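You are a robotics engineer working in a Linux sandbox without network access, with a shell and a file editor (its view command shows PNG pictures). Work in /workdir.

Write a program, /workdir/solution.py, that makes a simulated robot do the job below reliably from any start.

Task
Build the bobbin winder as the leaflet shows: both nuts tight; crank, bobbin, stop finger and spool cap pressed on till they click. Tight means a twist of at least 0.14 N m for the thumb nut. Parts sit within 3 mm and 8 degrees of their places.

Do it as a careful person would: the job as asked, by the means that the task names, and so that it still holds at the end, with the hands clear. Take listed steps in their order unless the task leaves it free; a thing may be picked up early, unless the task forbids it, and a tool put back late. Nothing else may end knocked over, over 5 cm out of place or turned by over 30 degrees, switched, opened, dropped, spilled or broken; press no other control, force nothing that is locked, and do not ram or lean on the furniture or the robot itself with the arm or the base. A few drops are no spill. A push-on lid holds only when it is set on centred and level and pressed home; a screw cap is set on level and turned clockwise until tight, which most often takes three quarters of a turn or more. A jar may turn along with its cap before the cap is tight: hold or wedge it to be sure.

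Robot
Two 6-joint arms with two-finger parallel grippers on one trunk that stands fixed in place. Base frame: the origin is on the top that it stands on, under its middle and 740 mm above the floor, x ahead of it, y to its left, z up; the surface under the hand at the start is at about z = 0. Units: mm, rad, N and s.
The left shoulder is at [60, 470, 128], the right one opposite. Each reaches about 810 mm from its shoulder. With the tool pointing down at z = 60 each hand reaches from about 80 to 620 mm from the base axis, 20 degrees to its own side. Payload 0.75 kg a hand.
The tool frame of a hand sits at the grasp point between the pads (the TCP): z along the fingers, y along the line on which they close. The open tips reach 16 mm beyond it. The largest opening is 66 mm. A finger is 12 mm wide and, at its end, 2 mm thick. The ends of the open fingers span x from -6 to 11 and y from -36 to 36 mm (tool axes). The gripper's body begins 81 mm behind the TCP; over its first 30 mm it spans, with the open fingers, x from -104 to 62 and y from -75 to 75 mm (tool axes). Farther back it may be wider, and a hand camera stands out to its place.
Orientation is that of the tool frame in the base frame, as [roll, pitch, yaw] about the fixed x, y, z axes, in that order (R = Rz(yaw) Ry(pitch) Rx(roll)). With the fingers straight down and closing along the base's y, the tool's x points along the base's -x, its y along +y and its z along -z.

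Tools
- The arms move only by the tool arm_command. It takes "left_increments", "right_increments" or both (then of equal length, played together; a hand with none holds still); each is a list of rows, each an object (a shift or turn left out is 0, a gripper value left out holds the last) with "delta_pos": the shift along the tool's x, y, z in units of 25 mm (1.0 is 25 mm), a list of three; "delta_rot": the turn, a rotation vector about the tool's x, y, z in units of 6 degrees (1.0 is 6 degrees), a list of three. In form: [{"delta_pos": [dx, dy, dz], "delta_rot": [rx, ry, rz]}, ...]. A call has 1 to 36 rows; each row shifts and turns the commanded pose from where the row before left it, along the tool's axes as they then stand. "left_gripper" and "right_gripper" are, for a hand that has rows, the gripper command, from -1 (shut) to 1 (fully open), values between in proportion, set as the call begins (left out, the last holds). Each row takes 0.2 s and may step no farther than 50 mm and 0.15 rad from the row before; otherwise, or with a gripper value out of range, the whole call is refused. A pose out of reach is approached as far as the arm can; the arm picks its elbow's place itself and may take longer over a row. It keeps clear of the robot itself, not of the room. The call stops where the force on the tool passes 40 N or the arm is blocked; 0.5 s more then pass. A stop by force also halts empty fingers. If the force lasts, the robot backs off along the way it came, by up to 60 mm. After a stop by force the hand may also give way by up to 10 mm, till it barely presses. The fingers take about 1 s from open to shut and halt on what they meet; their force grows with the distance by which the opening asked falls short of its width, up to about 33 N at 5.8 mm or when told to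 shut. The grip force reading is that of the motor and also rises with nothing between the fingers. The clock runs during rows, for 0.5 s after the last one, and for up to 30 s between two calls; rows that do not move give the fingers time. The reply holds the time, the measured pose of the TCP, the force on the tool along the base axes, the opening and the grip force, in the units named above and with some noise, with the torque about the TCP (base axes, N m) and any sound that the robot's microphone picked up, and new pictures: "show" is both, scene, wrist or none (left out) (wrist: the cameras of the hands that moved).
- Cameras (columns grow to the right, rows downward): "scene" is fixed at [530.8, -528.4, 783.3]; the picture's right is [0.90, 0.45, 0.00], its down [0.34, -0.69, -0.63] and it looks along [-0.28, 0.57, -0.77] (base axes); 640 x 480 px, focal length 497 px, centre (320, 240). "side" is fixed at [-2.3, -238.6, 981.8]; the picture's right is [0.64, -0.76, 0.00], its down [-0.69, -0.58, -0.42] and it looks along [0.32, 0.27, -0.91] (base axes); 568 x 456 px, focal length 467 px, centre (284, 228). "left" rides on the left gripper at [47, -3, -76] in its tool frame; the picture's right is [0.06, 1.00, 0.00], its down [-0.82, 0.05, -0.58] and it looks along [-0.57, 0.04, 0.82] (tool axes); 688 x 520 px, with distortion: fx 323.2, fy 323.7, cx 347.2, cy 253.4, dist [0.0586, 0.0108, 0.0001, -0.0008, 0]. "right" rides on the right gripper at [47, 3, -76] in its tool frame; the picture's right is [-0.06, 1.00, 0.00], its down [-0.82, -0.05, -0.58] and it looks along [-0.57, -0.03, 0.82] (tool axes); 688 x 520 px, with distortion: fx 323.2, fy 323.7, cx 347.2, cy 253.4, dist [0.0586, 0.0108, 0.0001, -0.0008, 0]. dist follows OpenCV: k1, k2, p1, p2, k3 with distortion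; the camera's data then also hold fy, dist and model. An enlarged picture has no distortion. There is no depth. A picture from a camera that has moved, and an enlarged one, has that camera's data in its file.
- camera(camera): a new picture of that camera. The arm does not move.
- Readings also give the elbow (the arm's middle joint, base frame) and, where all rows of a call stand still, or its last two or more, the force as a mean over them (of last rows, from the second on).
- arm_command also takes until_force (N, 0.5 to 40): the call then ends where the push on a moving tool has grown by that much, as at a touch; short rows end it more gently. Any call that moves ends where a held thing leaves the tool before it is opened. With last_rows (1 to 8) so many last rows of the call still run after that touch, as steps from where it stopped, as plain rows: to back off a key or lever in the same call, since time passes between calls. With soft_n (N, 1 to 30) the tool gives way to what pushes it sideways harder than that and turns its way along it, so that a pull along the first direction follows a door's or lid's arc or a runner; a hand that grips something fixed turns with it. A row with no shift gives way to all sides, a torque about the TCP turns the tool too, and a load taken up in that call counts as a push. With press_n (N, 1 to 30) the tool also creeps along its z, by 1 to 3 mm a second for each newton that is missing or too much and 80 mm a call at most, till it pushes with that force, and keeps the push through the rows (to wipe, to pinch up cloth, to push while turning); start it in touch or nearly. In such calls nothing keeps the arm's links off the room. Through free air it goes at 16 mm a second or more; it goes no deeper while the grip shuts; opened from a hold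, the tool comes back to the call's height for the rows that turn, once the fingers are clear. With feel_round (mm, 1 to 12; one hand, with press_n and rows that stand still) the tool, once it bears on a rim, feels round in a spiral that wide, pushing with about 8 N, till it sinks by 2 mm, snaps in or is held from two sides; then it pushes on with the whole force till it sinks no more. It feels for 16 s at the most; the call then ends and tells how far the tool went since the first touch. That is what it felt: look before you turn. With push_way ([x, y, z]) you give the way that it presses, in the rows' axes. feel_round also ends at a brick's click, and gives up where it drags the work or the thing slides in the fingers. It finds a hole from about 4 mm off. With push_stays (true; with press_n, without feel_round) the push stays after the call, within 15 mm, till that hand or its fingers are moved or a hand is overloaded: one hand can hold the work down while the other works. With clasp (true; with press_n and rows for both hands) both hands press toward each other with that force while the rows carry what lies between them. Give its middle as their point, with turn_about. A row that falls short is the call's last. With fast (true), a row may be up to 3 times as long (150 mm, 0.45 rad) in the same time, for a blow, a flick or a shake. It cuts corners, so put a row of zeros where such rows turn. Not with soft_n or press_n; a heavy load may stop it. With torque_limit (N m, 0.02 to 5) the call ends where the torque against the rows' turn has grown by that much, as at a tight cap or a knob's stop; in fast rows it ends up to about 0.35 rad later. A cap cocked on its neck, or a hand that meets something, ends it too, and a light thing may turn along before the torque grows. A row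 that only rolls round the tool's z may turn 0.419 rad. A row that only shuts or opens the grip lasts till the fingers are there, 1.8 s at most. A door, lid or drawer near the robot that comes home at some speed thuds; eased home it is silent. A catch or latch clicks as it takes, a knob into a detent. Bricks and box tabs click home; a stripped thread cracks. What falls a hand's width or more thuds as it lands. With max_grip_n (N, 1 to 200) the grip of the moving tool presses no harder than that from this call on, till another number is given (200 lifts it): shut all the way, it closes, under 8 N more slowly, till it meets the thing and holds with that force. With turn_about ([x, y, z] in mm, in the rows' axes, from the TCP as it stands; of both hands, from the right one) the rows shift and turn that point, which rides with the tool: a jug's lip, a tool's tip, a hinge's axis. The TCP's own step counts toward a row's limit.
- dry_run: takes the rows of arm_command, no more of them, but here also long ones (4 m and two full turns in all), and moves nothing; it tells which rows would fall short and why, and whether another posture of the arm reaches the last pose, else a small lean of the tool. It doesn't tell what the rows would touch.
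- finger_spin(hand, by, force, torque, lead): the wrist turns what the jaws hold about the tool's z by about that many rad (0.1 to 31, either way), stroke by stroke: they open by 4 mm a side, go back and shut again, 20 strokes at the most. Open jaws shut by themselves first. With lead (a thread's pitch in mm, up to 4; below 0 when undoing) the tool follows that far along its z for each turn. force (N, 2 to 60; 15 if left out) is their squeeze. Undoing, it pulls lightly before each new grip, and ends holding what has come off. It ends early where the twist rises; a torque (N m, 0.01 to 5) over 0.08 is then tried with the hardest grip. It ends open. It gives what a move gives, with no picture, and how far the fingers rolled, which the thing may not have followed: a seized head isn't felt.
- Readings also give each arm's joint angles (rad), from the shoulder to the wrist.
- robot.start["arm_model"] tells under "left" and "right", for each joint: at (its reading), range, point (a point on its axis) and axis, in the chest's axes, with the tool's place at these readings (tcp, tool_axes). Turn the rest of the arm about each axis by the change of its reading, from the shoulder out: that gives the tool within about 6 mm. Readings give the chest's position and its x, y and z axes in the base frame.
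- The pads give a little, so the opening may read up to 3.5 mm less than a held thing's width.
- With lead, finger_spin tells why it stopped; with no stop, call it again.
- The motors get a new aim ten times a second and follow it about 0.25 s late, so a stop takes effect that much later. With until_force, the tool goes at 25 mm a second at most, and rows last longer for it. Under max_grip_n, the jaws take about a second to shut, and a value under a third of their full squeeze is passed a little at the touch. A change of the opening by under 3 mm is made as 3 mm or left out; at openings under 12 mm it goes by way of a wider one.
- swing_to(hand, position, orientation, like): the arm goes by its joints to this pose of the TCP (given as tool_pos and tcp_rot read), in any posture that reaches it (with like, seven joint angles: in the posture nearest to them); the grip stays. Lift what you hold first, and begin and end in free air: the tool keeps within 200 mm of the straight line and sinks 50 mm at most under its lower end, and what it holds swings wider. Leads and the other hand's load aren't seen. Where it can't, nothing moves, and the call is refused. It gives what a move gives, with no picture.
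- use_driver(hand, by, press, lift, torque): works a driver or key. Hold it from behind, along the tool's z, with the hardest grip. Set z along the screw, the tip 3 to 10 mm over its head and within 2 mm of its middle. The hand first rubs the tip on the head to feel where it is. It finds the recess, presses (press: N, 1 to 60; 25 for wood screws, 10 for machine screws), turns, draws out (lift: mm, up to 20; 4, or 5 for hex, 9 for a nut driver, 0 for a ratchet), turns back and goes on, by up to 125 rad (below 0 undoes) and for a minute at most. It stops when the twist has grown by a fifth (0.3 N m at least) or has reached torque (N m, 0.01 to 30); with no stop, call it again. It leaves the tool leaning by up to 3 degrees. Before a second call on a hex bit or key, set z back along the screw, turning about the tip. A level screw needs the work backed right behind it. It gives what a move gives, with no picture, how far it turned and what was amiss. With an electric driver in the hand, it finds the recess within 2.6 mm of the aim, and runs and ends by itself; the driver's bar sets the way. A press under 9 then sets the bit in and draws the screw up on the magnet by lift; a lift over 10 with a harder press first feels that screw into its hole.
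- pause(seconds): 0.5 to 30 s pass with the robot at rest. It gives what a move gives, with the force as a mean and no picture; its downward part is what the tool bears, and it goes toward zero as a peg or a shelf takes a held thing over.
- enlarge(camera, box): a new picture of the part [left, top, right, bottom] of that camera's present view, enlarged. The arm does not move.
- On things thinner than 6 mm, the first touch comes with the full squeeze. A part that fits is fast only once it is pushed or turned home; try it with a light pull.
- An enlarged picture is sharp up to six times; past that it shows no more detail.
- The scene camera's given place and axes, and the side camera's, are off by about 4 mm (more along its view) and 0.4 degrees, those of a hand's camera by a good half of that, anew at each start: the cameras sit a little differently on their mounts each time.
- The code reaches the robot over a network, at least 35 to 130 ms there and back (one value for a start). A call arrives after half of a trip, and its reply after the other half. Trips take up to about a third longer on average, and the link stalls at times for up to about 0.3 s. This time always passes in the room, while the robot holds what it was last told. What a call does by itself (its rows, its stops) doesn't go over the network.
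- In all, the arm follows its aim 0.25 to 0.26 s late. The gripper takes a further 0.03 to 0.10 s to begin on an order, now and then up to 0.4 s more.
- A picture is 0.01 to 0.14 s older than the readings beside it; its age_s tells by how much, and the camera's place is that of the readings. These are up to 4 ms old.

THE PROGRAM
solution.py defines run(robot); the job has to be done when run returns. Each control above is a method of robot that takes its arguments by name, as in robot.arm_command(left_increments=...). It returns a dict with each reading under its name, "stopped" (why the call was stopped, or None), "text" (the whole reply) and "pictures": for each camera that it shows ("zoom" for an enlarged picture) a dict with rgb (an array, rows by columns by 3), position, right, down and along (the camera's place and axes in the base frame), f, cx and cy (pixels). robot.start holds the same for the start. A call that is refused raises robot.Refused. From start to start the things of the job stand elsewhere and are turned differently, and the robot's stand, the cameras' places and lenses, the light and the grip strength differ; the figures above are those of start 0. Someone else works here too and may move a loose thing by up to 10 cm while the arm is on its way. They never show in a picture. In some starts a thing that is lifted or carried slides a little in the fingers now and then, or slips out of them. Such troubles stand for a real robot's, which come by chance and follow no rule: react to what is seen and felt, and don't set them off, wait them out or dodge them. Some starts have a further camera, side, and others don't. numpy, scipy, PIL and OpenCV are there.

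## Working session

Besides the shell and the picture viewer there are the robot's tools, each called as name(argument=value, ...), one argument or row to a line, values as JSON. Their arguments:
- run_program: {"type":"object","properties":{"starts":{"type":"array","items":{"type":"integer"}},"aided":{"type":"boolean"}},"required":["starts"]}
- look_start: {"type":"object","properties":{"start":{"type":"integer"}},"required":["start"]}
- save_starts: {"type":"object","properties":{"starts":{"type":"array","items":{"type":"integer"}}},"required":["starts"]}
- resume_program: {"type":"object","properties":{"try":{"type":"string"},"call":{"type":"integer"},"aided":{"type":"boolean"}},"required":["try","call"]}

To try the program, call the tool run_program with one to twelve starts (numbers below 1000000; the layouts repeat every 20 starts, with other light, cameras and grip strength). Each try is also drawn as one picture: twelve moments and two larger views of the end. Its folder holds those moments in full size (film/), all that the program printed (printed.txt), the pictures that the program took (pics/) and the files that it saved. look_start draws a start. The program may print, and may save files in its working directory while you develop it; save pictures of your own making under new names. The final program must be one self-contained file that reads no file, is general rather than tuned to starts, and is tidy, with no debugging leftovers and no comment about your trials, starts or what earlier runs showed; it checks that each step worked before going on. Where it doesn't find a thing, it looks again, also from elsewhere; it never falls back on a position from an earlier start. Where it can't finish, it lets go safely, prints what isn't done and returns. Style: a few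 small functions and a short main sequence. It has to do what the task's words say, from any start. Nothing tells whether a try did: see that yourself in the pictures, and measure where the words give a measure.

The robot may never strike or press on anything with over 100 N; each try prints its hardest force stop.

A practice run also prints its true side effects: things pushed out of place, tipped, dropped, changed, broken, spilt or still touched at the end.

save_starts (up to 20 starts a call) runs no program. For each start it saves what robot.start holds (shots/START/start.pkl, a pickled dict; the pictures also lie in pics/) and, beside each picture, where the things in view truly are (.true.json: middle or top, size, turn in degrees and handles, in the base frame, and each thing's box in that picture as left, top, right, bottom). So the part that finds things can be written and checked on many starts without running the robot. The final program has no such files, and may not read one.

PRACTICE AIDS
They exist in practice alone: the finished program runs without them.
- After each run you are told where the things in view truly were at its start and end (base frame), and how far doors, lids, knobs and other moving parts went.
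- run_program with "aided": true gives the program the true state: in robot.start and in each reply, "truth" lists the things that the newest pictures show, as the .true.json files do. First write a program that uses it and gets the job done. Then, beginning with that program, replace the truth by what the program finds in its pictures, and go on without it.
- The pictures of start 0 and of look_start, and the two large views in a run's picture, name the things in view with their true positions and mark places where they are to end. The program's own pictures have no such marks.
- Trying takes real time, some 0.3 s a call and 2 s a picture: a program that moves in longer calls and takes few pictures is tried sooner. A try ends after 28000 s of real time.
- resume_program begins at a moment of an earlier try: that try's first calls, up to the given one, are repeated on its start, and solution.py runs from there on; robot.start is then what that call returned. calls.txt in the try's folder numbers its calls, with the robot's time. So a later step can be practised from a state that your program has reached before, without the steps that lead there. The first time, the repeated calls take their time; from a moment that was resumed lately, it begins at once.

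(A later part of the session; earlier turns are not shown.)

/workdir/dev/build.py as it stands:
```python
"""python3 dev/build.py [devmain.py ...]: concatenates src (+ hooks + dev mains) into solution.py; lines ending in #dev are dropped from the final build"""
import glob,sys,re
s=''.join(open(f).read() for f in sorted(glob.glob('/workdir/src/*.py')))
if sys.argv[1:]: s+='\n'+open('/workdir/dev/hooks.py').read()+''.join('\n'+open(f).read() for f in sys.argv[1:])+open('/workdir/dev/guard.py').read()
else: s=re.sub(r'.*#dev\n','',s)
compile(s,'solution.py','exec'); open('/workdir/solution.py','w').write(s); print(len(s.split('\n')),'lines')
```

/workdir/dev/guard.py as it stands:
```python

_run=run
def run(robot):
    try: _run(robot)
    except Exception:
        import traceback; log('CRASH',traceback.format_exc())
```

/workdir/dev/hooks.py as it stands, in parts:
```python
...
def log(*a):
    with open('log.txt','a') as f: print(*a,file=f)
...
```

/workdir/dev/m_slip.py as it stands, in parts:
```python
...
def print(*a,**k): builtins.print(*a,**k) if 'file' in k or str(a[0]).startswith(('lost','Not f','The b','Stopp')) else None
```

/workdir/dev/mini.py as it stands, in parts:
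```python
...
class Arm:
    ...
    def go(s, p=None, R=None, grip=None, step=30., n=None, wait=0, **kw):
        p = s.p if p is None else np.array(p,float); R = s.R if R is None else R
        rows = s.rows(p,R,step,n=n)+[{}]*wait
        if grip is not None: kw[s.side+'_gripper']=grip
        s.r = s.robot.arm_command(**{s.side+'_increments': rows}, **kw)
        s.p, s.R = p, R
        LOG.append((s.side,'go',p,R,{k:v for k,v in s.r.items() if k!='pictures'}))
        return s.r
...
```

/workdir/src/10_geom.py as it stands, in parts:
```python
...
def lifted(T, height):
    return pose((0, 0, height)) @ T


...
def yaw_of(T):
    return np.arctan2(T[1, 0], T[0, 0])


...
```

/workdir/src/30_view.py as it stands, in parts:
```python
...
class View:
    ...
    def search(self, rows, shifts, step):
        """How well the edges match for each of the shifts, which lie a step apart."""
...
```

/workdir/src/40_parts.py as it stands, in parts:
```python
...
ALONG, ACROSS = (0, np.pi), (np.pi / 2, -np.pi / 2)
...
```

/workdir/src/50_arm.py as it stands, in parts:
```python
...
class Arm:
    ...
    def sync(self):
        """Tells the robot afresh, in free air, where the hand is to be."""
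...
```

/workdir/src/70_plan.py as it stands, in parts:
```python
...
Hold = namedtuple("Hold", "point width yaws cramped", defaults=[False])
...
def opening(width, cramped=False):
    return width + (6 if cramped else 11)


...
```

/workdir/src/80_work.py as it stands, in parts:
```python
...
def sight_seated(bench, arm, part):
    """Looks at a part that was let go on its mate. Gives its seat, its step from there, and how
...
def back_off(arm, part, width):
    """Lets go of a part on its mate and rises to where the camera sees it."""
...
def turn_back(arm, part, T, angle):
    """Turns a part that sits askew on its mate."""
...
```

View /tmp/m.png

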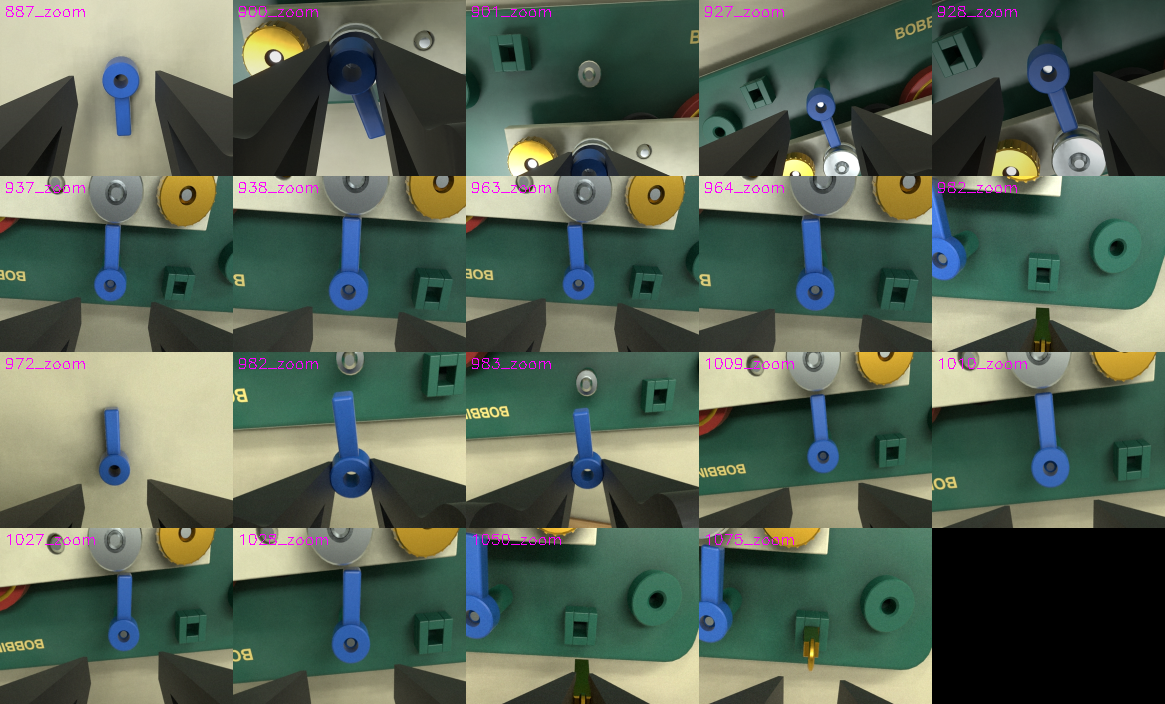

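```bash
cd /workdir; awk '/PLAN stop finger/{p=1} /PLAN thread guide/{p=0} p' runs/057_start120/log.txt | grep -v "dry\|  base" | cut -c1-150 | tail -16; n=$(awk '/PLAN stop finger/{p=1} /PLAN thread guide/{p=0} p&&/inspect/{print $2}' runs/057_start120/log.txt | tr '\n' ' '); set -- $n; awk -v a=$1 -v b=$2 '$1>=a && $1<=b' runs/057_start120/trace.txt | sed 's/arm_command//; s/_increments//' | cut -c1-190
```

```text
PLAN stop finger right 996 seated yaw 19 0 lean -0
  seen 1001 [-0.2   1.92  1.14 -0.1  -0.19 -0.37] score 0.80 share 0.77
  grasp [-0.27  1.78  0.76  0.36 -0.23  0.51] width 12.8
  held 1012 [  0.22  -0.09   0.24  -0.34  -0.11 -14.93] tilt 0.7 share 0.81 0.81 pinch [ 3.35 -0.1  12.18]
   engage True 1019 [-0.96 -0.01 -5.67 -0.38  0.22 -0.05] F [-0.8 -2.6  5.9] w 12.6
   down lead 8.0 1020 [-0.9   0.11 -5.62  0.25 -0.04  0.24] F [ 3.2  9.8 -0.5] w 12.6
  inspect 1028 [-0.89  0.34  3.53  2.72 -1.43 -0.45] score 0.78 share 0.70
   stance 0.3 best 0.1 right
      press z 63.9 [3.8 5.9 2.3] [ 1.09 13.48  5.87 -1.33 -4.17 -0.49] 9.3
      press z 62.6 [-1.2 -0.4  6.1] [ 1.48  2.71 -1.97  3.66 -3.38 -1.95] 9.4
      press z 62.4 [-0.2  2.  12.9] [  2.06 -10.32  -8.32   7.12  -6.48  -0.81] 9.4
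   call 1036 arm_command | clock: 1663.0 / right joints allow a turn about the tool's z of: [1.571, -4.363] / heard: snap
      press z 61.7 [ 4.  12.5 20.2] [  2.17 -19.82 -12.28  10.23  -9.37  -0.47] 9.9
  inspect 1043 [-0.42 -0.01  1.5  -0.09 -0.17 -6.43] score 0.80 share 0.72
CHECKPOINT 9 1043 clock 1668.3 00:36:04 cpu 254
1028 enlarge {'camera': 'right'}
1029  {'right': 1, 'max_grip_n': 200, 'right_gripper': -0.7436363636363637} [242.3, -11.4, 110.5] [1.164, 0.513, 0.0, 1.227, 0.072, 1.412, 1.417] [1.7, 2.0, 0.3] [-0.07, -0.02, 0.02] 9.3
1030  {'right': 4} [240.6, -11.9, 96.6] [1.168, 0.524, 0.0, 1.257, 0.07, 1.375, 1.419] [1.5, 3.1, 3.3] [-0.25, 0.06, 0.02] 9.3
1031  {'right': 6} [240.3, -11.5, 84.5] [1.164, 0.524, 0.0, 1.297, 0.08, 1.321, 1.422] [-1.1, -3.3, 2.4] [0.04, 0.01, -0.05] 9.3
1032  {'right': 1} [240.4, -11.8, 84.0] [1.164, 0.525, 0.0, 1.297, 0.08, 1.323, 1.422] [-0.9, -0.6, -1.8] [0.15, -0.06, -0.01] 9.3
1033  {'right': 5} [241.5, -13.6, 82.5] [1.164, 0.525, 0.0, 1.302, 0.073, 1.321, 1.422] [3.8, 5.9, 2.3] [-0.13, 0.12, 0.02] 9.3
1034  {'right': 5} [241.1, -14.1, 81.2] [1.164, 0.525, 0.0, 1.304, 0.072, 1.321, 1.422] [-1.2, -0.4, 6.1] [0.17, -0.02, -0.03] 9.4
1035  {'right': 5} [241.1, -14.1, 81.0] [1.164, 0.525, 0.0, 1.306, 0.072, 1.321, 1.422] [-0.2, 2.0, 12.9] [0.15, -0.03, -0.03] 9.4
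1036  {'right': 5} [241.1, -14.3, 80.3] [1.166, 0.525, 0.0, 1.309, 0.068, 1.316, 1.424] [4.0, 12.5, 20.2] [-0.04, -0.04, -0.03] 9.9
1037  {'right': 1} [241.3, -14.4, 80.4] [1.166, 0.525, 0.0, 1.309, 0.066, 1.316, 1.422] [1.3, 5.5, -0.2] [0.17, -0.01, 0.0] 9.4
1038  {'right': 6} [243.2, -15.5, 108.4] [1.164, 0.503, 0.0, 1.251, 0.058, 1.398, 1.424] [-0.6, -0.9, -6.0] [0.25, -0.01, -0.04] 9.3
1039  {'right': 1, 'max_grip_n': 200, 'right_gripper': -0.24242424242424243} [243.6, -15.7, 109.5] [1.162, 0.503, 0.0, 1.248, 0.059, 1.401, 1.422] [0.6, 2.1, -4.2] [0.13, -0.11, 0.02] 25.3
1040 swing_to {'hand': 'right'} [243.6, -15.7, 109.9] [1.162, 0.501, 0.0, 1.246, 0.059, 1.403, 1.422] [-1.4, -4.4, -3.3] [0.14, -0.01, 0.0] 25.3
1041  {'right': 1, 'show': 'wrist'} [243.6, -15.5, 110.0] [1.162, 0.501, 0.0, 1.246, 0.059, 1.403, 1.422] [-1.2, -2.9, -1.9] [0.18, -0.07, 0.0] 25.3
1042 enlarge {'camera': 'right'}
1043 enlarge {'camera': 'right'}
```

```bash
cd /workdir; export OMP_NUM_THREADS=1; cat dev/m_turn.py | head -20; ls runs/057_start120/cp_9.pkl; cat > dev/m_turn2.py <<'E'
def build(bench):
    part=bench.parts[9]; arm=bench.arms[0]; part.fitted=False; part.arm=arm; part.hold=Hold((0,0,7),14,ALONG)
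    arm.sync()
    for force in (15,15):
        seat,step,match=sight_seated(bench,arm,part); print('swing %.1f z %.1f'%(step[5]*57.3,step[2]),'base',bench.base[:2,3],yaw_of(bench.base)*57.3)
        turn_back(arm,part,lifted(seat,max(step[2],0)),step[5]); print('twist',arm.twist)
        back_off(arm,part,opening(part.width)); arm.sync()
    seat,step,match=sight_seated(bench,arm,part); print('swing %.1f z %.1f'%(step[5]*57.3,step[2]),'base',bench.base[:2,3],yaw_of(bench.base)*57.3)
    part.arm=None; part.fitted=True
E
echo /workdir/runs/057_start120/cp_9.pkl > dev/resume.txt; python3 dev/build.py dev/m_turn2.py
```

```text
_restore=restore
def restore(robot,path):
    b=_restore(robot,path); p=b.parts[9]
    p.fitted=False; p.free=True; p.arm=b.arms[0]; p.arm.clicked=True; p.held=inv(p.arm.hand)@b.base@p.seat
    for q in b.parts[10:]: q.fitted=True
    return b
runs/057_start120/cp_9.pkl
2127 lines
```

resume_program(
  try="057_start120",
  call=1043,
)

```text
refused: try: one of 066_start189, 066_start190, 066_start183, 066_start182, 066_start188, 066_start187, 066_start191, 066_start181, 066_start184, 066_start186, 066_start185, 067_start180
```

```bash
cd /workdir; : > dev/resume.txt; cat runs/059_start120/log.txt | cut -c1-170 | head -40; grep -n "swing" runs/059_start120/solution.py | cut -c1-170 | tail -8
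```

```text
START 02:05:37
  base 1048 [ 0.24  0.28 -0.11 -0.07 -0.08 -0.01] share 0.55
  inspect 1049 [-0.4   0.    1.51 -0.07 -0.3  -6.35] score 0.81 share 0.73
   stance 0.3 best 0.1 right
   turned back 1057 -6.353492376772498 13.1 -0.12
  base 1063 [-0.06 -0.02  0.24 -0.07 -0.07 -0.01] share 0.53
  inspect 1064 [-0.38 -0.09  0.96  0.37 -0.23 -6.03] score 0.80 share 0.75
   turned back 1071 -6.028290041016209 13.1 -0.03
  base 1077 [ 0.    0.02  0.13  0.01 -0.02  0.01] share 0.55
  inspect 1078 [-0.32  0.03  0.99 -0.06 -0.09 -5.94] score 0.81 share 0.76
   turned back 1086 -5.942056317148788 13.1 -0.1
  base 1092 [-0.04 -0.07  0.08  0.1  -0.04 -0.02] share 0.56
  inspect 1093 [ 0.04 -0.08  0.77 -0.72  0.31 -5.63] score 0.79 share 0.79
   turned back 1107 -5.630265290190325 13.1 -0.18
  base 1113 [ 0.05  0.07  0.03  0.14 -0.04  0.02] share 0.56
  inspect 1114 [-0.39 -0.17  0.57 -0.74  0.51 -5.57] score 0.80 share 0.78
   turned back 1122 -5.56534742506958 13.1 -0.11
  base 1128 [-0.18  0.17 -0.08  0.15 -0.02  0.08] share 0.58
  inspect 1129 [-0.5  -0.3   1.89 -0.48 -0.08 -5.71] score 0.80 share 0.77
   turned back 1137 -5.70728126649469 13.1 -0.12
  base 1143 [ 0.32 -0.09  0.03  0.15 -0.02  0.01] share 0.61
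  inspect 1144 [-0.44 -0.04  0.35 -0.58  0.27 -5.58] score 0.82 share 0.77
   turned back 1152 -5.582810381825102 13.8 -0.27
  base 1158 [-0.09  0.11 -0.09  0.26  0.04 -0.02] share 0.64
  inspect 1159 [-0.38 -0.18  1.15 -0.44  0.06 -5.61] score 0.81 share 0.77
   stance 0.7 best 0.1 right
   turned back 1174 -5.606850948969223 14.4 -0.27
  base 1180 [-0.07  0.22 -0.17  0.27  0.13 -0.04] share 0.63
  inspect 1181 [-0.47 -0.32  1.6  -0.34 -0.14 -5.59] score 0.82 share 0.77
   turned back 1190 -5.592397054231961 15.7 -0.29
  base 1196 [-0.2  -0.16 -0.52  0.27  0.16  0.05] share 0.64
  inspect 1197 [-0.43 -0.36  2.12 -0.29 -0.34 -5.7 ] score 0.80 share 0.78
   turned back 1204 -5.698022564795075 14.2 -0.26
  base 1210 [-0.03  0.2  -0.64  0.24  0.14 -0.02] share 0.64
  inspect 1211 [-0.3  -0.52  2.09 -0.1  -0.13 -5.53] score 0.76 share 0.78
   turned back 1218 -5.532248717454059 13.6 -0.19
  base 1224 [-0.16  0.11 -0.63  0.31  0.17 -0.05] share 0.62
  inspect 1225 [-0.28 -0.45  1.93 -0.05 -0.06 -5.46] score 0.77 share 0.78
   turned back 1234 -5.463646462200835 16.2 -0.26
  base 1240 [-0.25 -0.01 -0.48  0.33  0.18  0.03] share 0.62
1630:def swing_of(view, T):
1651:    start = seat @ upright(0, 0, 0, swing_of(wide, seat) if part.shape is STOP else 0)
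1927:        swing = step[5] * (part.shape in (CRANK, STOP))
1928:        if step[3] > 3 or loose and abs(swing) > 0.6:
1929:            part.T, part.held = part.reversed(T) if step[3] > 3 else T @ upright(0, 0, 0, swing), None
1931:        if not loose and abs(swing) < 0.09 and step[2] < 2.2:
1938:        if abs(swing) > (0.07 if loose else 0.09):
1939:            turn_back(arm, part, T, swing)
```

```bash
cd /workdir; cat > /tmp/s6.py <<'E'
import glob,re,numpy as np
np.set_printoptions(precision=1,suppress=True,linewidth=200)
R=[]
for f in sorted(glob.glob('runs/0[4-6]*/log.txt')):
    if int(f[5:8])<47 or f[5:8] in('059','064'): continue
    tr={}
    for l in open(f.replace('log','trace')):
        m=re.findall(r'\[([^\]]*)\]',l)
        if len(m)>=4:
            try: tr[int(l.split()[0])]=[np.array(eval(x)) for x in m[-4:]]+[l]
            except: pass
    name='?'; prev=None; pr=[]; snap=None
    for l in open(f):
        m=re.search(r'PLAN (\w+( \w+)?) (left|right)',l)
        if m: name=m.group(1); prev=None
        if name!='stop finger': continue
        m=re.search(r'press z (\S+) \[(.*?)\]',l)
        if m: pr.append((float(m.group(1)),*np.array(m.group(2).split(),float)))
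        m=re.search(r'call (\d+).*snap',l)
        if m: snap=int(m.group(1))
        m=re.search(r'inspect (\d+) \[(.*)\] score',l)
        if m:
            v=np.array(m.group(2).split(),float)
            if prev is not None and pr and snap:
                a=snap-len(pr); P=np.array([tr[k][0] for k in range(a,snap+1)]); Q=np.array([tr[k][1] for k in range(a,snap+1)])
                R.append((abs(v[5]-prev[5]),f[5:-8],prev[2],len(pr),pr[0][3],pr[-1][3],np.linalg.norm((P[1]-P[0])[:2]),np.linalg.norm((P[-1]-P[1])[:2]),P[0,2]-P[-1,2],np.linalg.norm(pr[-1][1:3])))
            prev=v; pr=[]; snap=None
R.sort(reverse=True)
print('twist run z0 steps F1 Fend drift1 driftrest dz Flat')
for r in R[:12]: print('%.1f'%r[0],r[1],np.array(r[2:]))
A=np.array([(r[0],*r[2:]) for r in R]); print(len(A),'median',np.median(A,0),'p90',np.percentile(A,90,0)); print(np.corrcoef(A.T)[0].round(2).tolist())
E
python3 /tmp/s6.py
```

```text
Traceback (most recent call last):
  File "/tmp/s6.py", line 7, in <module>
    for l in open(f.replace('log','trace')):
             ~~~~^^^^^^^^^^^^^^^^^^^^^^^^^^
FileNotFoundError: [Errno 2] No such file or directory: 'runs/049_start97/trace.txt'
```

```bash
cd /workdir; ls; ls src dev | head -120; wc -l src/*; cat dev/resume.txt; diff -r src /tmp/src_ctx14a && echo same
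```

```text
dev
pics
runs
shots
solution.py
src
start0
dev:
__pycache__
an1.py
an2.py
an3.py
basefit.py
build.py
calan.py
calan2.py
calan3.py
calan4.py
calan5.py
calan6.py
cover.py
ed.py
eng.py
fake.py
fingfit.py
guard.py
hooks.py
kin.py
layouts.pkl
layouts.py
lib.py
lost.txt
m_collect.py
m_drop.py
m_find.py
m_flip.py
m_j.py
m_lost.py
m_none.py
m_nut.py
m_nut2.py
m_one.py
m_pin.py
m_probe.py
m_side.py
m_slip.py
m_turn.py
m_turn2.py
m_two.py
mini.py
mont.py
ortho.py
partfit.py
partfit2.py
pics.py
resume.txt
ringfit.py
sag.py
sag2.py
sag3.py
sag4.py
seg.py
show.sh
smoke.py
stats.py
stitch.py
surv.py
surv2.py
t_elbow.py
t_feat.py
t_find.py
t_flip.py
t_held.py
t_held2.py
t_held3.py
t_insp.py
t_insp2.py
t_leaf.py
t_lost.py
t_match.py
t_nutelbow.py
t_plan.py
t_press.py
t_show.py
t_stat.py
t_swing.py
truth20.pkl

src:
00_head.py
10_geom.py
20_shapes.py
30_view.py
40_parts.py
50_arm.py
55_bench.py
60_calib.py
70_plan.py
75_find.py
80_work.py
   11 src/00_head.py
   64 src/10_geom.py
  126 src/20_shapes.py
  154 src/30_view.py
  157 src/40_parts.py
  322 src/50_arm.py
   98 src/55_bench.py
  130 src/60_calib.py
  186 src/70_plan.py
  244 src/75_find.py
  557 src/80_work.py
 2049 total
same
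```

```bash
cd /workdir; cat src/80_work.py
```

```text
# ------------------------------------------------------------------ measuring closely

SURE, DOUBTFUL = 1.04, 0.92  # matches of a part on its mate; one that is askew matches poorly


class Bench:
    """The robot, and what is known of the things on the table. doubter is the arm, if any, that
    did not see the base where it was thought to be."""

    base = leaflet = doubter = None

    def __init__(self, robot):
        self.robot, self.arms = robot, [Arm(robot, side) for side in ("right", "left")]
        self.parts = kit()
        plate, guide, pin, felt = (self.parts[k] for k in (4, 10, 11, 12))
        self.rests = [Rest("bridge rest", PLATE_REST, (plate, 0, 12)),
                      Rest("pin rest", PIN_REST, (pin, 52.3, 8), (guide, 0, 8), (felt, -52.3, 18))]

    def things(self, *without):
        """Everything that stands in the way, as pairs of shape and pose."""
        parts = [(part.shape, self.base @ part.seat if part.fitted else part.T)
                 for part in self.parts if part not in without and (part.fitted or part.T is not None)]
        rests = [(rest.shape, rest.T) for rest in self.rests if rest.T is not None]
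        return [(FIXTURES, np.eye(4)), (LEAFLET, self.leaflet), (BASE, self.base), *rests, *parts]

    def ground(self, *without):
        """The relief of what loose parts may lie on."""
        loose = [part for part in self.parts if not part.fitted and part.shape is not PLATE]
        return Relief(self.things(*loose, *without)[2:], -2)


def spun(part, T):
    """The poses that a part at T may take by rolling between the pads."""
    yaws = np.linspace(-0.6, 0.6, 31) if part.shape in (CRANK, STOP) else [0]
    return [nudged(T, np.r_[0, 0, 0, yaw * T[:3, 2]], apply(T, part.hold.point)) for yaw in yaws]


def sight_part(bench, arm, part):
    """Measures closely where a part lies under the hand. Its rest, if it has one, shows the way.
    A thin, shiny part that lies on its side does not show its height."""
    view = arm.zoom(arm.look(), around(apply(part.T, part.points), 12))
    give = 0.1 if part.lying and not part.stands_alone else 1
    turns = np.linspace(-3, 3, 7) / norm(part.points, axis=1).max() if part.yaws or askew(part.T) else [0]
    guesses = [nudged(part.T, np.r_[0, 0, z * give, 0, 0, turn]) for z in (-3, 0, 3) for turn in turns]
    reach = 12
    if part.rest:
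        laden, guesses = part.rest.laden(), [T @ inv(part.T) @ part.rest.T for T in guesses]
        part.rest.place(best_match([view], lambda view, T: view.edges(laden, T, 0.5), guesses, reach)[0])
        guesses, reach = [lifted(part.T, z) for z in (-1.5, 0, 1.5)], 2.4
    others = [thing for thing in bench.things(part)[3:] if norm(thing[1][:2, 3] - part.T[:2, 3]) < 70]

    def edges(view, T):
        return view.edges(part.shape, T, 0.5, others)

    T, score = best_match([view], edges, guesses, reach)
    tilt = 3 if abs(part.T[2, 2]) < 0.999 and part.stands_alone else 0.5
    free = leeway((2, 2, 2 * give), (tilt, tilt, 3 * (len(turns) > 1 or tilt > 1)))
    fit = fit_edges([view], edges, T, free, (1, 0.5, 0.25, 0.12))
    log('  seen', bench.robot.n, gap(fit.T, part.T) * DEG, 'score %.2f share %.2f' % (score, fit.share)); save(f'{bench.robot.n:04d}_seen', view, [edges(view, fit.T)[::2]]); rec('seen', part.name, view, fit.T)  #dev
    if score + fit.share < 0.88 - 0.08 * part.lying:
        part.lose(part.T[:3, 3])
        raise Trouble(f"the {part.name} is not where it was")
    part.T = fit.T


def sight_held(arm, part, wide):
    """Measures the part's pose in the hand afresh: it may have slid or swung between the pads."""
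    T, axes, pinch = arm.hand @ part.held, arm.hand[:3, :3], apply(arm.hand, TIP - (0, 0, 5))
    view = arm.zoom(wide, around(apply(T, part.points), 2 + 5 * bool(part.yaws)))

    def edges(view, T):
        return view.edges(part.shape, T, 0.4)

    T = best_match([view], edges, spun(part, T), 1.5 * (part.shape in (CRANK, STOP)), 0.5)[0]
    swings = [nudged(T, np.r_[0, 0, 0, turn * axes[:, 1]], pinch) for turn in np.linspace(-0.64, 0.64, 17)]
    free = np.kron(np.eye(2), axes) @ leeway((1, 0.5, 0.7), 1.5 if part.yaws else (0.5, 1.5, 0))
    kept, slid = (fit_edges([view], edges, guess, free, (1, 0.5, 0.25, 0.12), pinch)
                  for guess in (T, best_match([view], edges, swings, 7, 0.6, axes.T[::2])[0]))
    fit = slid if slid.share > kept.share + 0.04 and slid.count > 0.95 * kept.count else kept
    log('  held', arm.robot.n, gap(inv(arm.hand) @ fit.T, part.held) * DEG, 'tilt %.1f share %.2f %.2f' % (tilt_of(fit.T) * 57.3, kept.share, slid.share), 'pinch', apply(inv(arm.hand) @ fit.T, part.hold.point)); save(f'{arm.robot.n:04d}_held', view, [edges(view, fit.T)[::2]]); rec('held', part.name, view, fit.T, hand=arm.hand, guess=T)  #dev
    part.held = inv(arm.hand) @ fit.T


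def base_edges(bench, *hiding):
    """The edges of the base and what is fitted to it, as a function of view and pose."""
    shapes = [(BASE, np.eye(4))] + [(part.shape, part.seat) for part in bench.parts if part.fitted]

    def edges(view, T):
        placed = [(shape, T @ seat) for shape, seat in shapes]
        solid = [*hiding, (BASE[1:], placed[0][1])] + placed[1:]
        return np.vstack([view.edges(shape, at, 0.7, [s for s in solid if s[1] is not at])
                          for shape, at in placed])
    return edges


def sight_base(bench, arm, wide, spot, *hiding):
    """The base's pose as this hand's camera sees it round a spot in the base's frame."""
    spot, edges = apply(bench.base, spot), base_edges(bench, *hiding)
    box = np.array([(x, y, z) for x in (-32, 32) for y in (-32, 32) for z in (-25, 0)])
    view = arm.zoom(wide, spot + box)
    fit = fit_edges([view, wide], edges, bench.base, leeway(3, 0.5), (2, 1, 0.5, 0.25, 0.15), spot)
    if fit.share < 0.58:
        turns = [nudged(bench.base, np.r_[0, 0, 0, 0, 0, turn], spot) for turn in np.linspace(-0.1, 0.1, 9)]
        guess = best_match([wide], edges, turns, 16, 1)[0]
        fit = max(fit, fit_edges([view, wide], edges, guess, leeway(3, 0.5), (1, 0.5, 0.25, 0.15), spot),
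                  key=lambda fit: fit.share)
    log('  base', bench.robot.n, np.r_[apply(fit.T @ inv(bench.base), spot) - spot, gap(fit.T, bench.base)[3:]] * DEG, 'share %.2f' % fit.share); save(f'{bench.robot.n:04d}_base', view, [edges(view, fit.T)[::2]])  #dev
    if fit.share < 0.45:
        bench.doubter = arm
        raise Trouble("the base is not where it was")
    shift = spot - apply(fit.T @ inv(bench.base), spot)
    bench.base = nudged(bench.base, np.r_[-shift[:2], 0, 0, 0, wrap(yaw_of(fit.T) - yaw_of(bench.base))], spot)
    return fit.T, view


def find_base(bench):
    """Lets the arm that missed the base look for it from high above."""
    bench.doubter.rise(100, 20)
    found = first_sight(bench.doubter, base_edges(bench), 0.56)[1].T
    bench.base, bench.doubter = upright(*found[:2, 3], 0, yaw_of(found)), None


def sight_mate(bench, part, base, view, *hiding):
    """How far the tip of a loose shaft or pin that the part goes on stands off its place."""
    below = [other for other in bench.parts if other.fitted and norm((other.seat - part.seat)[:2, 3]) < 1]
    mate = max(below, key=lambda other: other.top, default=None)
    if mate is None:
        return np.eye(4)
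    T = base @ mate.seat

    def edges(view, at):
        rows = view.edges(mate.shape, at, 0.2, hiding)
        return rows[rows[:, 2] > T[2, 3] + mate.points[:, 2].max() - 10]

    guess = best_match([view], edges, [T], 4 if mate.shape is PIN else 1, 0.25)[0]
    fit = fit_edges([view], edges, guess, leeway((1, 1, 0.1)), (0.5, 0.25, 0.12))
    log('  mate', mate.name, gap(fit.T, T)[:3], 'share %.2f' % fit.share); save(f'{bench.robot.n:04d}_mate', view, [edges(view, fit.T)[::2]])  #dev
    return fit.T @ inv(T) if fit.share > 0.5 else np.eye(4)


def swing_of(view, T):
    """Roughly how far the blue arm of the stop finger is swung from where it points at T."""
    yaws = np.arange(-np.pi, np.pi, 0.05)
    points = apply(T, [[(r * np.cos(yaw), r * np.sin(yaw), 10) for r in range(12, 23, 2)] for yaw in yaws])
    _, green, blue = np.moveaxis(view.sample(view.rgb + 10, view.pixels(points)), -1, 0)
    blue = (np.log(blue / green) * view.sees(points)).mean(1)
    return np.angle(1 + (blue > max(blue.max() - 0.1, 0.15)) @ np.exp(1j * yaws))


def shows_foot(view, T):
    """Whether the pin at T is upside down: its foot has a sharp edge, while its top is smooth."""
    rows = view.edges(turned((3, 80), (3, 81)), T, 0.2)
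    near = rows[(rows[:, :2] - apply(T, 81 * UP)[:2]) @ unit((view.eye - T[:3, 3])[:2]) > 1.5]
    return len(near) > 8 and view.search(near, np.outer((-0.15, 0, 0.15), UP), 0.15).max() > 0.5


def sight_seated(bench, arm, part):
    """Looks at a part that was let go on its mate. Gives its seat, its step from there, and how
    well it matches."""
    wide = arm.look()
    base = sight_base(bench, arm, wide, part.seat[:3, 3], (part.shape, bench.base @ part.seat))[0]
    seat = base @ part.seat
    start = seat @ upright(0, 0, 0, swing_of(wide, seat) if part.shape is STOP else 0)
    span = np.vstack([apply(lifted(start, z), part.points) for z in (0, min(part.lead, 25))])
    view = arm.zoom(wide, around(span, 4 + 3 * bool(part.yaws)))
    others = [(BASE[1:], base)] + [(other.shape, base @ other.seat) for other in bench.parts if other.fitted]

    def edges(view, T):
        return view.edges(part.shape, T, 0.4, others)

    guesses = [lifted(T, z) for T in spun(part, start) for z in np.arange(-1, part.lead + 2, 0.7)]
    guess, score = best_match([view], edges, guesses, 0.8)
    for lean, shift in (play for shape, *play in PLAY if shape is part.shape):
        guesses = [nudged(T, np.r_[0, 0, 0, x, y, 0], apply(T, 6 * UP)) for T in (guess, seat)
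                   for x, y in product(np.linspace(-lean, lean, 7), repeat=2)]
        guess, score = best_match([view], edges, guesses, shift)
    free = leeway((0.5, 0.5, 2), (1, 1, 4 * bool(part.yaws)))
    fit = fit_edges([view], edges, guess, free, (1, 0.5, 0.25, 0.12))
    log('  inspect', bench.robot.n, gap(fit.T, seat) * DEG, 'score %.2f share %.2f' % (score, fit.share)); save(f'{bench.robot.n:04d}_insp', view, [edges(view, fit.T)[::2]]); part.shape is NUT or rec('insp', part.name, view, fit.T, seat=seat)  #dev
    step = gap(fit.T, seat)
    if part.shape is PIN and part.fallen and shows_foot(view, fit.T):
        step[3] = np.pi
    possible = part.lowest(fit.T) > part.lowest(seat) - 4.5 and norm(step[:2]) < 5
    return seat, step, (score + fit.share) * possible

# ------------------------------------------------------------------ taking and putting


def pick(bench, part, plan):
    """Takes a part up."""
    arm = plan.arm
    make_way(bench, arm)
    arm.grip(opening(part.hold.width, part.hold.cramped))
    tips = apply(part.T @ plan.grasp, TIP)[2]
    rise = max(apply(part.T, part.points)[:, 2].max() - tips + 12, 30)
    travel(arm, lifted(part.T @ plan.grasp, rise), bench.things())
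    sight_part(bench, arm, part)
    T, part.touched = part.T @ plan.grasp, True
    arm.go(lifted(T, rise - 6), lifted(T, 14), pace=8)
    arm.hover(T, TIP, 6, 0.9)
    arm.sink(T[2, 3], firmest=3)
    arm.rest()
    if norm(arm.tips - apply(T, TIP)) > 6:
        raise Trouble(f"the fingers did not get to the {part.name}")
    arm.grip(0, part.force)
    log('  grasp', gap(arm.hand, T) * DEG, 'width', arm.width)  #dev
    if not holding(arm, part):
        raise Trouble(f"the fingers missed the {part.name}")
    held = inv(arm.hand) @ part.T
    part.held, part.rest = pose((0, -apply(held @ plan.grasp, TIP)[1], 0)) @ held, None
    arm.rise(22, 5)


def holding(arm, part):
    return -4 < arm.width - part.hold.width < 1.5


def in_hand(part):
    return part.held is not None and not part.free and holding(part.arm, part)


def set_down(bench, part, plan):
    """Puts the held part on the free place that the plan names."""
    arm, width = plan.arm, part.hold.width
    travel(arm, lifted(plan.goal @ inv(part.held), 25), bench.things(part), apply(part.held, part.points))
    sight_held(arm, part, arm.look())
    T = plan.goal @ inv(part.held)
    arm.hover(T, TIP, 6, 2)
    arm.sink(T[2, 3] - 5, firmest=3.5)
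    log('  set down', gap(arm.hand @ part.held, plan.goal) * DEG, arm.force)  #dev
    placed = pose(gap(arm.hand @ part.held, plan.goal)[:3] * (1, 1, 0)) @ plan.goal
    if tilt_of(placed) < 0.8:
        placed = upright(*placed[:2, 3], 0, yaw_of(placed))
    arm.rest()
    arm.grip(opening(width))
    part.T, part.held, part.moves = placed, None, part.moves + 1


def put_away(bench, part):
    """Stands a part that the hand still holds on the table."""
    part.arm.rise(25, 4)
    part.arm.sync()
    for limit in 2.5, 6, 30:
        plan = standing_plan(bench, part, part.arm, inv(part.held), Room(bench, part), limit)
        if plan:
            return set_down(bench, part, plan)
    raise Failure(f"there is no place to put the {part.name} down")


def line_up(bench, part, plan):
    """Carries the part to where the camera sees both it and its seat, then over the seat. Gives
    the hand's pose with the part seated."""
    arm, things, load = plan.arm, bench.things(part), apply(part.held, part.points)
    T = lifted(bench.base @ plan.goal @ inv(part.held), part.lead + 12)
    aside = min(norm(part.points[:, :2], axis=1).max(), 27) + 8
    beside = pose(-aside * unit(T[:3, 0] * (1, 1, 0))) @ T
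    points = apply(beside, np.vstack([load, hand_cloud(arm.width)]))
    beside = within_reach(arm, lifted(beside, max(Relief(things, 6).depth(points) + 8, 0)))
    travel(arm, beside, things, load)
    wide = arm.look()
    sight_held(arm, part, wide)
    hiding = part.shape, arm.hand @ part.held
    base, view = sight_base(bench, arm, wide, (*part.seat[:2, 3], part.entry), hiding)
    seated = sight_mate(bench, part, base, view, hiding) @ base @ plan.goal @ inv(part.held)
    arm.go(lifted(seated, max(beside[2, 3] - seated[2, 3], part.lead + 14)), pace=8)
    return seated


def engage(arm, part, seated, feel):
    """Starts the part on its mate, if asked feeling for it, and tells whether it went on."""
    entry, foot = lifted(seated, part.lead), part.held[:3, 3]
    def st(tag): log('  ', tag, arm.robot.n, np.r_[apply(arm.hand, foot) - apply(entry, foot), gap(arm.hand, entry)[3:]] * DEG, 'F', arm.force, 'w', arm.width)  #dev
    engage.st = st  #dev
    arm.hover(entry, foot, 5, 0.45)
    went = arm.sink(entry[2, 3] - 4.5, 1.8)
    st('engage %s' % went)  #dev
    if feel and not went:
        arm.send([arm.aim], may_stop=True, press_n=5, feel_round=3, push_way=(-arm.hand[2, :3]).tolist())
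        went = arm.hand[2, 3] < entry[2, 3] - 2.7
        st('felt %s' % went)  #dev
    return went


def slide_down(arm, part, seated):
    """Takes the started part down its mate, and tells whether it kept on it. The plate has to
    pass all its pegs: let go on one of them, it would jam."""
    if part.shape is NUT:
        arm.rest()
        arm.roll(WIND - arm.wrist, 0.2, torque_limit=0.05)
    else:
        arm.go(lifted(seated, -1), pace=4, free=False)
        engage.st('down lead %.1f' % part.lead)  #dev
    step = gap(arm.hand @ part.held, seated @ part.held)
    return norm(step[:2]) < 4 and (part.shape is not PLATE or step[2] < 8)


def put_on(bench, part, plan):
    """Gets the held part onto its mate, down as far as it goes, and lets it go."""
    arm = plan.arm
    arm.clicked = False
    for attempt in range(6):
        seated = line_up(bench, part, plan)
        if engage(arm, part, seated, attempt >= 2) and slide_down(arm, part, seated):
            break
        arm.rise(max(seated[2, 3] + part.lead - arm.hand[2, 3], 0) + 14, 4)
        arm.sync()
    else:
        raise Trouble(f"the {part.name} would not go on")
    arm.rest()
    arm.grip(opening(part.width, part.shape is NUT))
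    part.free = True

# ------------------------------------------------------------------ making fast


def straddle(arm, T, point):
    """Brings the hand down, turned as it is, till one of its points is at the origin of T."""
    goal = pose(T[:3, 3] - apply(arm.hand, point)) @ arm.hand
    arm.go(lifted(goal, max(arm.hand[2, 3] - goal[2, 3], 14)), lifted(goal, 14), pace=8)
    arm.hover(goal, point, 5, 0.7)
    arm.sink(goal[2, 3], firmest=3)


def grip_nut(arm, part, T, offset, force):
    """Takes hold of the nut at T, with its axis so far off the middle of the pads."""
    level = hand_at((0, 0, 0), yaw_of(arm.hand) + np.pi)
    arm.go(pose(arm.hand[:3, 3], level[:3, :3]))
    straddle(arm, lifted(T, 5.7), TIP - (offset, 0, 0))
    arm.grip(0, force)
    if not holding(arm, part):
        raise Trouble("the fingers missed the nut")
    arm.rest()


def tighten(arm):
    """Turns slowly on till the pads slip, and gives the twist that it reached."""
    twists = []
    for _ in range(6):
        arm.roll(0.07, 0.025)
        twists.append(arm.twist)
    log('   tighten', arm.robot.n, twists, arm.width)  #dev
    arm.roll(-0.015)
    return sorted(twists)[-2]


def back_off(arm, part, width):
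    """Lets go of a part on its mate and rises to where the camera sees it."""
    if abs(arm.width - part.width) < 3:
        arm.grip(width)
    arm.rise(part.top + 27 - arm.tips[2])
    if arm.width < part.width:
        arm.grip(width)


def screw_down(bench, part):
    """Runs a nut down by strokes of the wrist and tightens it. Tells whether it is on its stud."""
    stalls = proofs = 0
    for turn in range(24):
        arm = part.arm
        back_off(arm, part, opening(part.width, True))
        if turn == 0 and change_stance(bench, part):
            continue
        arm.roll((0 if stalls else -WIND) - arm.wrist)
        arm.sync()
        seat, step, match = sight_seated(bench, arm, part)
        if match < SURE or proofs >= 2:
            return match > SURE
        height, T = step[2], lifted(seat, max(step[2] - 1, 0))
        if stalls and height < min(2 + 0.8 * stalls, 4.4):
            grip_nut(arm, part, T, 0, 200)
            twist = tighten(arm)
            proofs += sum(twist > level for level in TIGHT)
            stalls *= twist > 0.13
        else:
            grip_nut(arm, part, T, 1.7, 15)
            stopped = arm.roll(WIND - arm.wrist, 0.2, torque_limit=0.05 if height < 2.7 else 0.1)
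            stalls = stalls + 1 if stopped and height < 4.4 else 0
            log('   stroke', arm.robot.n, apply(arm.hand, (1.0, 0, 16.2)) - T[:3, 3], 'q6 %.2f' % arm.wrist, arm.force, arm.twist, arm.width, stopped)  #dev
    raise Failure(f"the {part.name} did not get tight")


def turn_back(arm, part, T, angle):
    """Turns a part that sits askew on its mate."""
    straddle(arm, lifted(T, part.pinch - 3), TIP)
    arm.grip(0, 15)
    arm.go(nudged(arm.hand, np.r_[0, 0, 0, -angle * UP], T[:3, 3]), free=False)
    log('   turned back', arm.robot.n, angle * 57.3, arm.width, arm.twist)  #dev
    arm.rest()


def push_home(arm, part, T):
    """Presses the part at T down with the tips of the half shut fingers."""
    width, top = part.face
    arm.grip(width)
    straddle(arm, lifted(T, top), TIP + (np.clip(-30 * arm.hand[2, 0], -4, 4), 0, 0))
    arm.press(36 if part.clicks else 12)
    arm.rest()


def take_off(bench, arm, part, T):
    """Takes a part that is upside down off its mate and lays it aside."""
    straddle(arm, lifted(T, part.pinch - 3), TIP)
    arm.grip(0)
    part.held, part.free = inv(arm.hand) @ T, False
    put_away(bench, part)
    part.T = part.reversed(part.T)


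def change_stance(bench, part):
    """Brings either hand upright over a part on its mate, if it can work there much more easily
    than the hand as it stands. Tells whether it did."""
    room, seat = Room(bench, part), bench.base @ part.seat
    way = apply(seat, (0, 0, part.pinch)) - part.arm.tips
    now = pose(way) @ part.arm.hand
    present = room.cost(part.arm, now) + 8 * (np.pi - tilt_of(now)) + max(norm(way[:2]) - 15, 0) / 5
    stances = [hand_at((0, 0, part.pinch), yaw) for yaw in part.yaws or ALL_WAYS[::2]]
    cost, stance, arm = min(((*room.take(arm, seat, stances), arm) for arm in bench.arms), key=lambda way: way[0])
    log('   stance %.1f' % present, 'best %.1f' % cost, arm.side)  #dev
    if cost + 1.15 >= min(present, 8):
        return False
    arm.clicked, part.T, part.free = part.arm.clicked, lifted(seat, part.lead), True
    make_way(bench, arm)
    part.arm, part.held = arm, inv(stance)
    arm.grip(opening(part.width, part.shape is NUT))
    travel(arm, lifted(seat @ stance, part.top + 22 - seat[2, 3] - part.pinch), bench.things())
    log('   changed stance', arm.robot.n)  #dev
    return True


def press_down(bench, part):
    """Sees a part home on its mate. Tells whether it is; if not, it has to be taken up anew.
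    After a fall, the stop finger or the bobbin may be upside down: then it does not click."""
    pushes = 0
    for turn in range(14):
        arm = part.arm
        back_off(arm, part, opening(part.width))
        if tilt_of(arm.hand) < 2.6 and change_stance(bench, part):
            continue
        arm.sync()
        seat, step, match = sight_seated(bench, arm, part)
        if match < (SURE if pushes else DOUBTFUL):
            return False
        T, loose = lifted(seat, max(step[2], 0)), match < SURE or part.clicks and not arm.clicked
        swing = step[5] * (part.shape in (CRANK, STOP) and match > SURE)
        if step[3] > 3 or loose and abs(swing) > 0.6:
            part.T, part.held = part.reversed(T) if step[3] > 3 else T @ upright(0, 0, 0, swing), None
            return False
        if not loose and abs(swing) < 0.135 and step[2] < 2.2 + 0.4 * min(pushes, 4):
            return True
        if loose and part.shape in (STOP, BOBBIN) and part.fallen and pushes > 1:
            take_off(bench, arm, part, T)
            return False
        if turn % 7 == 0 and change_stance(bench, part):
            continue
        if abs(swing) > (0.07 if loose else 0.135):
            turn_back(arm, part, T, swing)
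        else:
            push_home(arm, part, T)
            pushes += 1
    raise Failure(f"the {part.name} did not go home")

# ------------------------------------------------------------------ the job


def fetch(bench, part):
    """Takes the part to its mate, or to a place from which it can be taken there."""
    find(bench, part)
    part.misses.append(middle_of(part.shape, part.T))
    plan = choose_plan(bench, part)
    log('PLAN', part.name, plan.arm.side, bench.robot.n, 'seated' if plan.seated else plan.goal[:3, 3], 'yaw %.0f %.0f lean %.0f' % ((yaw_of(part.T @ plan.grasp) * 57.3 + 180) % 360, (yaw_of(plan.goal @ plan.grasp) * 57.3 + 180) % 360, 180 - tilt_of(plan.grasp) * 57.3))  #dev
    part.plan, part.arm, part.free = plan, plan.arm, False
    pick(bench, part, plan)
    part.misses.pop()
    (put_on if plan.seated else set_down)(bench, part, plan)


def follow_up(bench, part):
    """Sees to a part that the hand has let go, missed or lost."""
    tips = part.arm.tips
    part.arm.rest()
    near = part.held is not None and norm((apply(bench.base @ part.seat @ inv(part.held), TIP) - tips)[:2]) < 40
    if near or part.free and change_stance(bench, part):
        part.fitted = (screw_down if part.shape is NUT else press_down)(bench, part)
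    if not part.fitted:
        part.arm.grip(max(part.arm.width, opening(part.width)))
        part.arm.rise(40)
        if part.held is not None:
            part.fallen = True
            part.lose(tips)
    part.arm = part.held = None


def build_in(bench, part):
    """Brings a part to its place and makes it fast there, starting anew after any trouble."""
    for _ in range(32):
        try:
            if bench.doubter and not (part.shape is PLATE and in_hand(part)):
                find_base(bench)
            elif part.arm is None:
                fetch(bench, part)
            elif not in_hand(part):
                follow_up(bench, part)
            elif part.plan.seated and not part.stands_alone and part.setbacks < 4:
                put_on(bench, part, part.plan)
            else:
                put_away(bench, part)
        except Trouble as trouble:
            print(f"{part.name}: {trouble}")
            part.setbacks += 1
            log('TROUBLE', bench.robot.n, trouble, part.arm and (part.arm.tips, part.arm.width))  #dev
        if part.fitted:
            return
    raise Failure(f"the {part.name} could not be fitted")


def withdraw(bench, arm):
    """Lets go of what the hand holds and takes it clear of the work."""
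    for part in bench.parts:
        if part.arm is arm and in_hand(part):
            put_away(bench, part)
    if not arm.parked:
        arm.rest()
        arm.grip(min(arm.width + 10, 66))
        arm.rise(40)
        park(arm, UNKNOWN if bench.base is None else bench.things() + UNKNOWN)


def build(bench):
    if bench.base is not None: return [build_in(bench, part) or checkpoint(bench, str(k)) for k, part in enumerate(bench.parts) if not part.fitted]  #dev
    for arm in bench.arms:
        park(arm)
    bench.base, bench.leaflet = calibrate(bench.arms)
    survey(bench)
    checkpoint(bench, 'found')  #dev
    for part in bench.parts:
        build_in(bench, part)
        checkpoint(bench, str(bench.parts.index(part)))  #dev


def attempt(step, bench, *arguments):
    try:
        step(bench, *arguments)
    except (Trouble, Failure, bench.robot.Refused) as reason:
        print("Stopped:", reason)
        log('FAILED', bench.robot.n, reason)  #dev


def run(robot):
    robot = Counted(robot); again = resumed(robot); Bench = (lambda r: again) if again else globals()['Bench']  #dev
    bench = Bench(robot)
    attempt(build, bench)
    for arm in bench.arms:
        attempt(withdraw, bench, arm)
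    left = [part.name for part in bench.parts if not part.fitted]
    print("Not fitted: " + ", ".join(left) if left else "The bobbin winder is built.")
    log('END', robot.clock)  #dev
```

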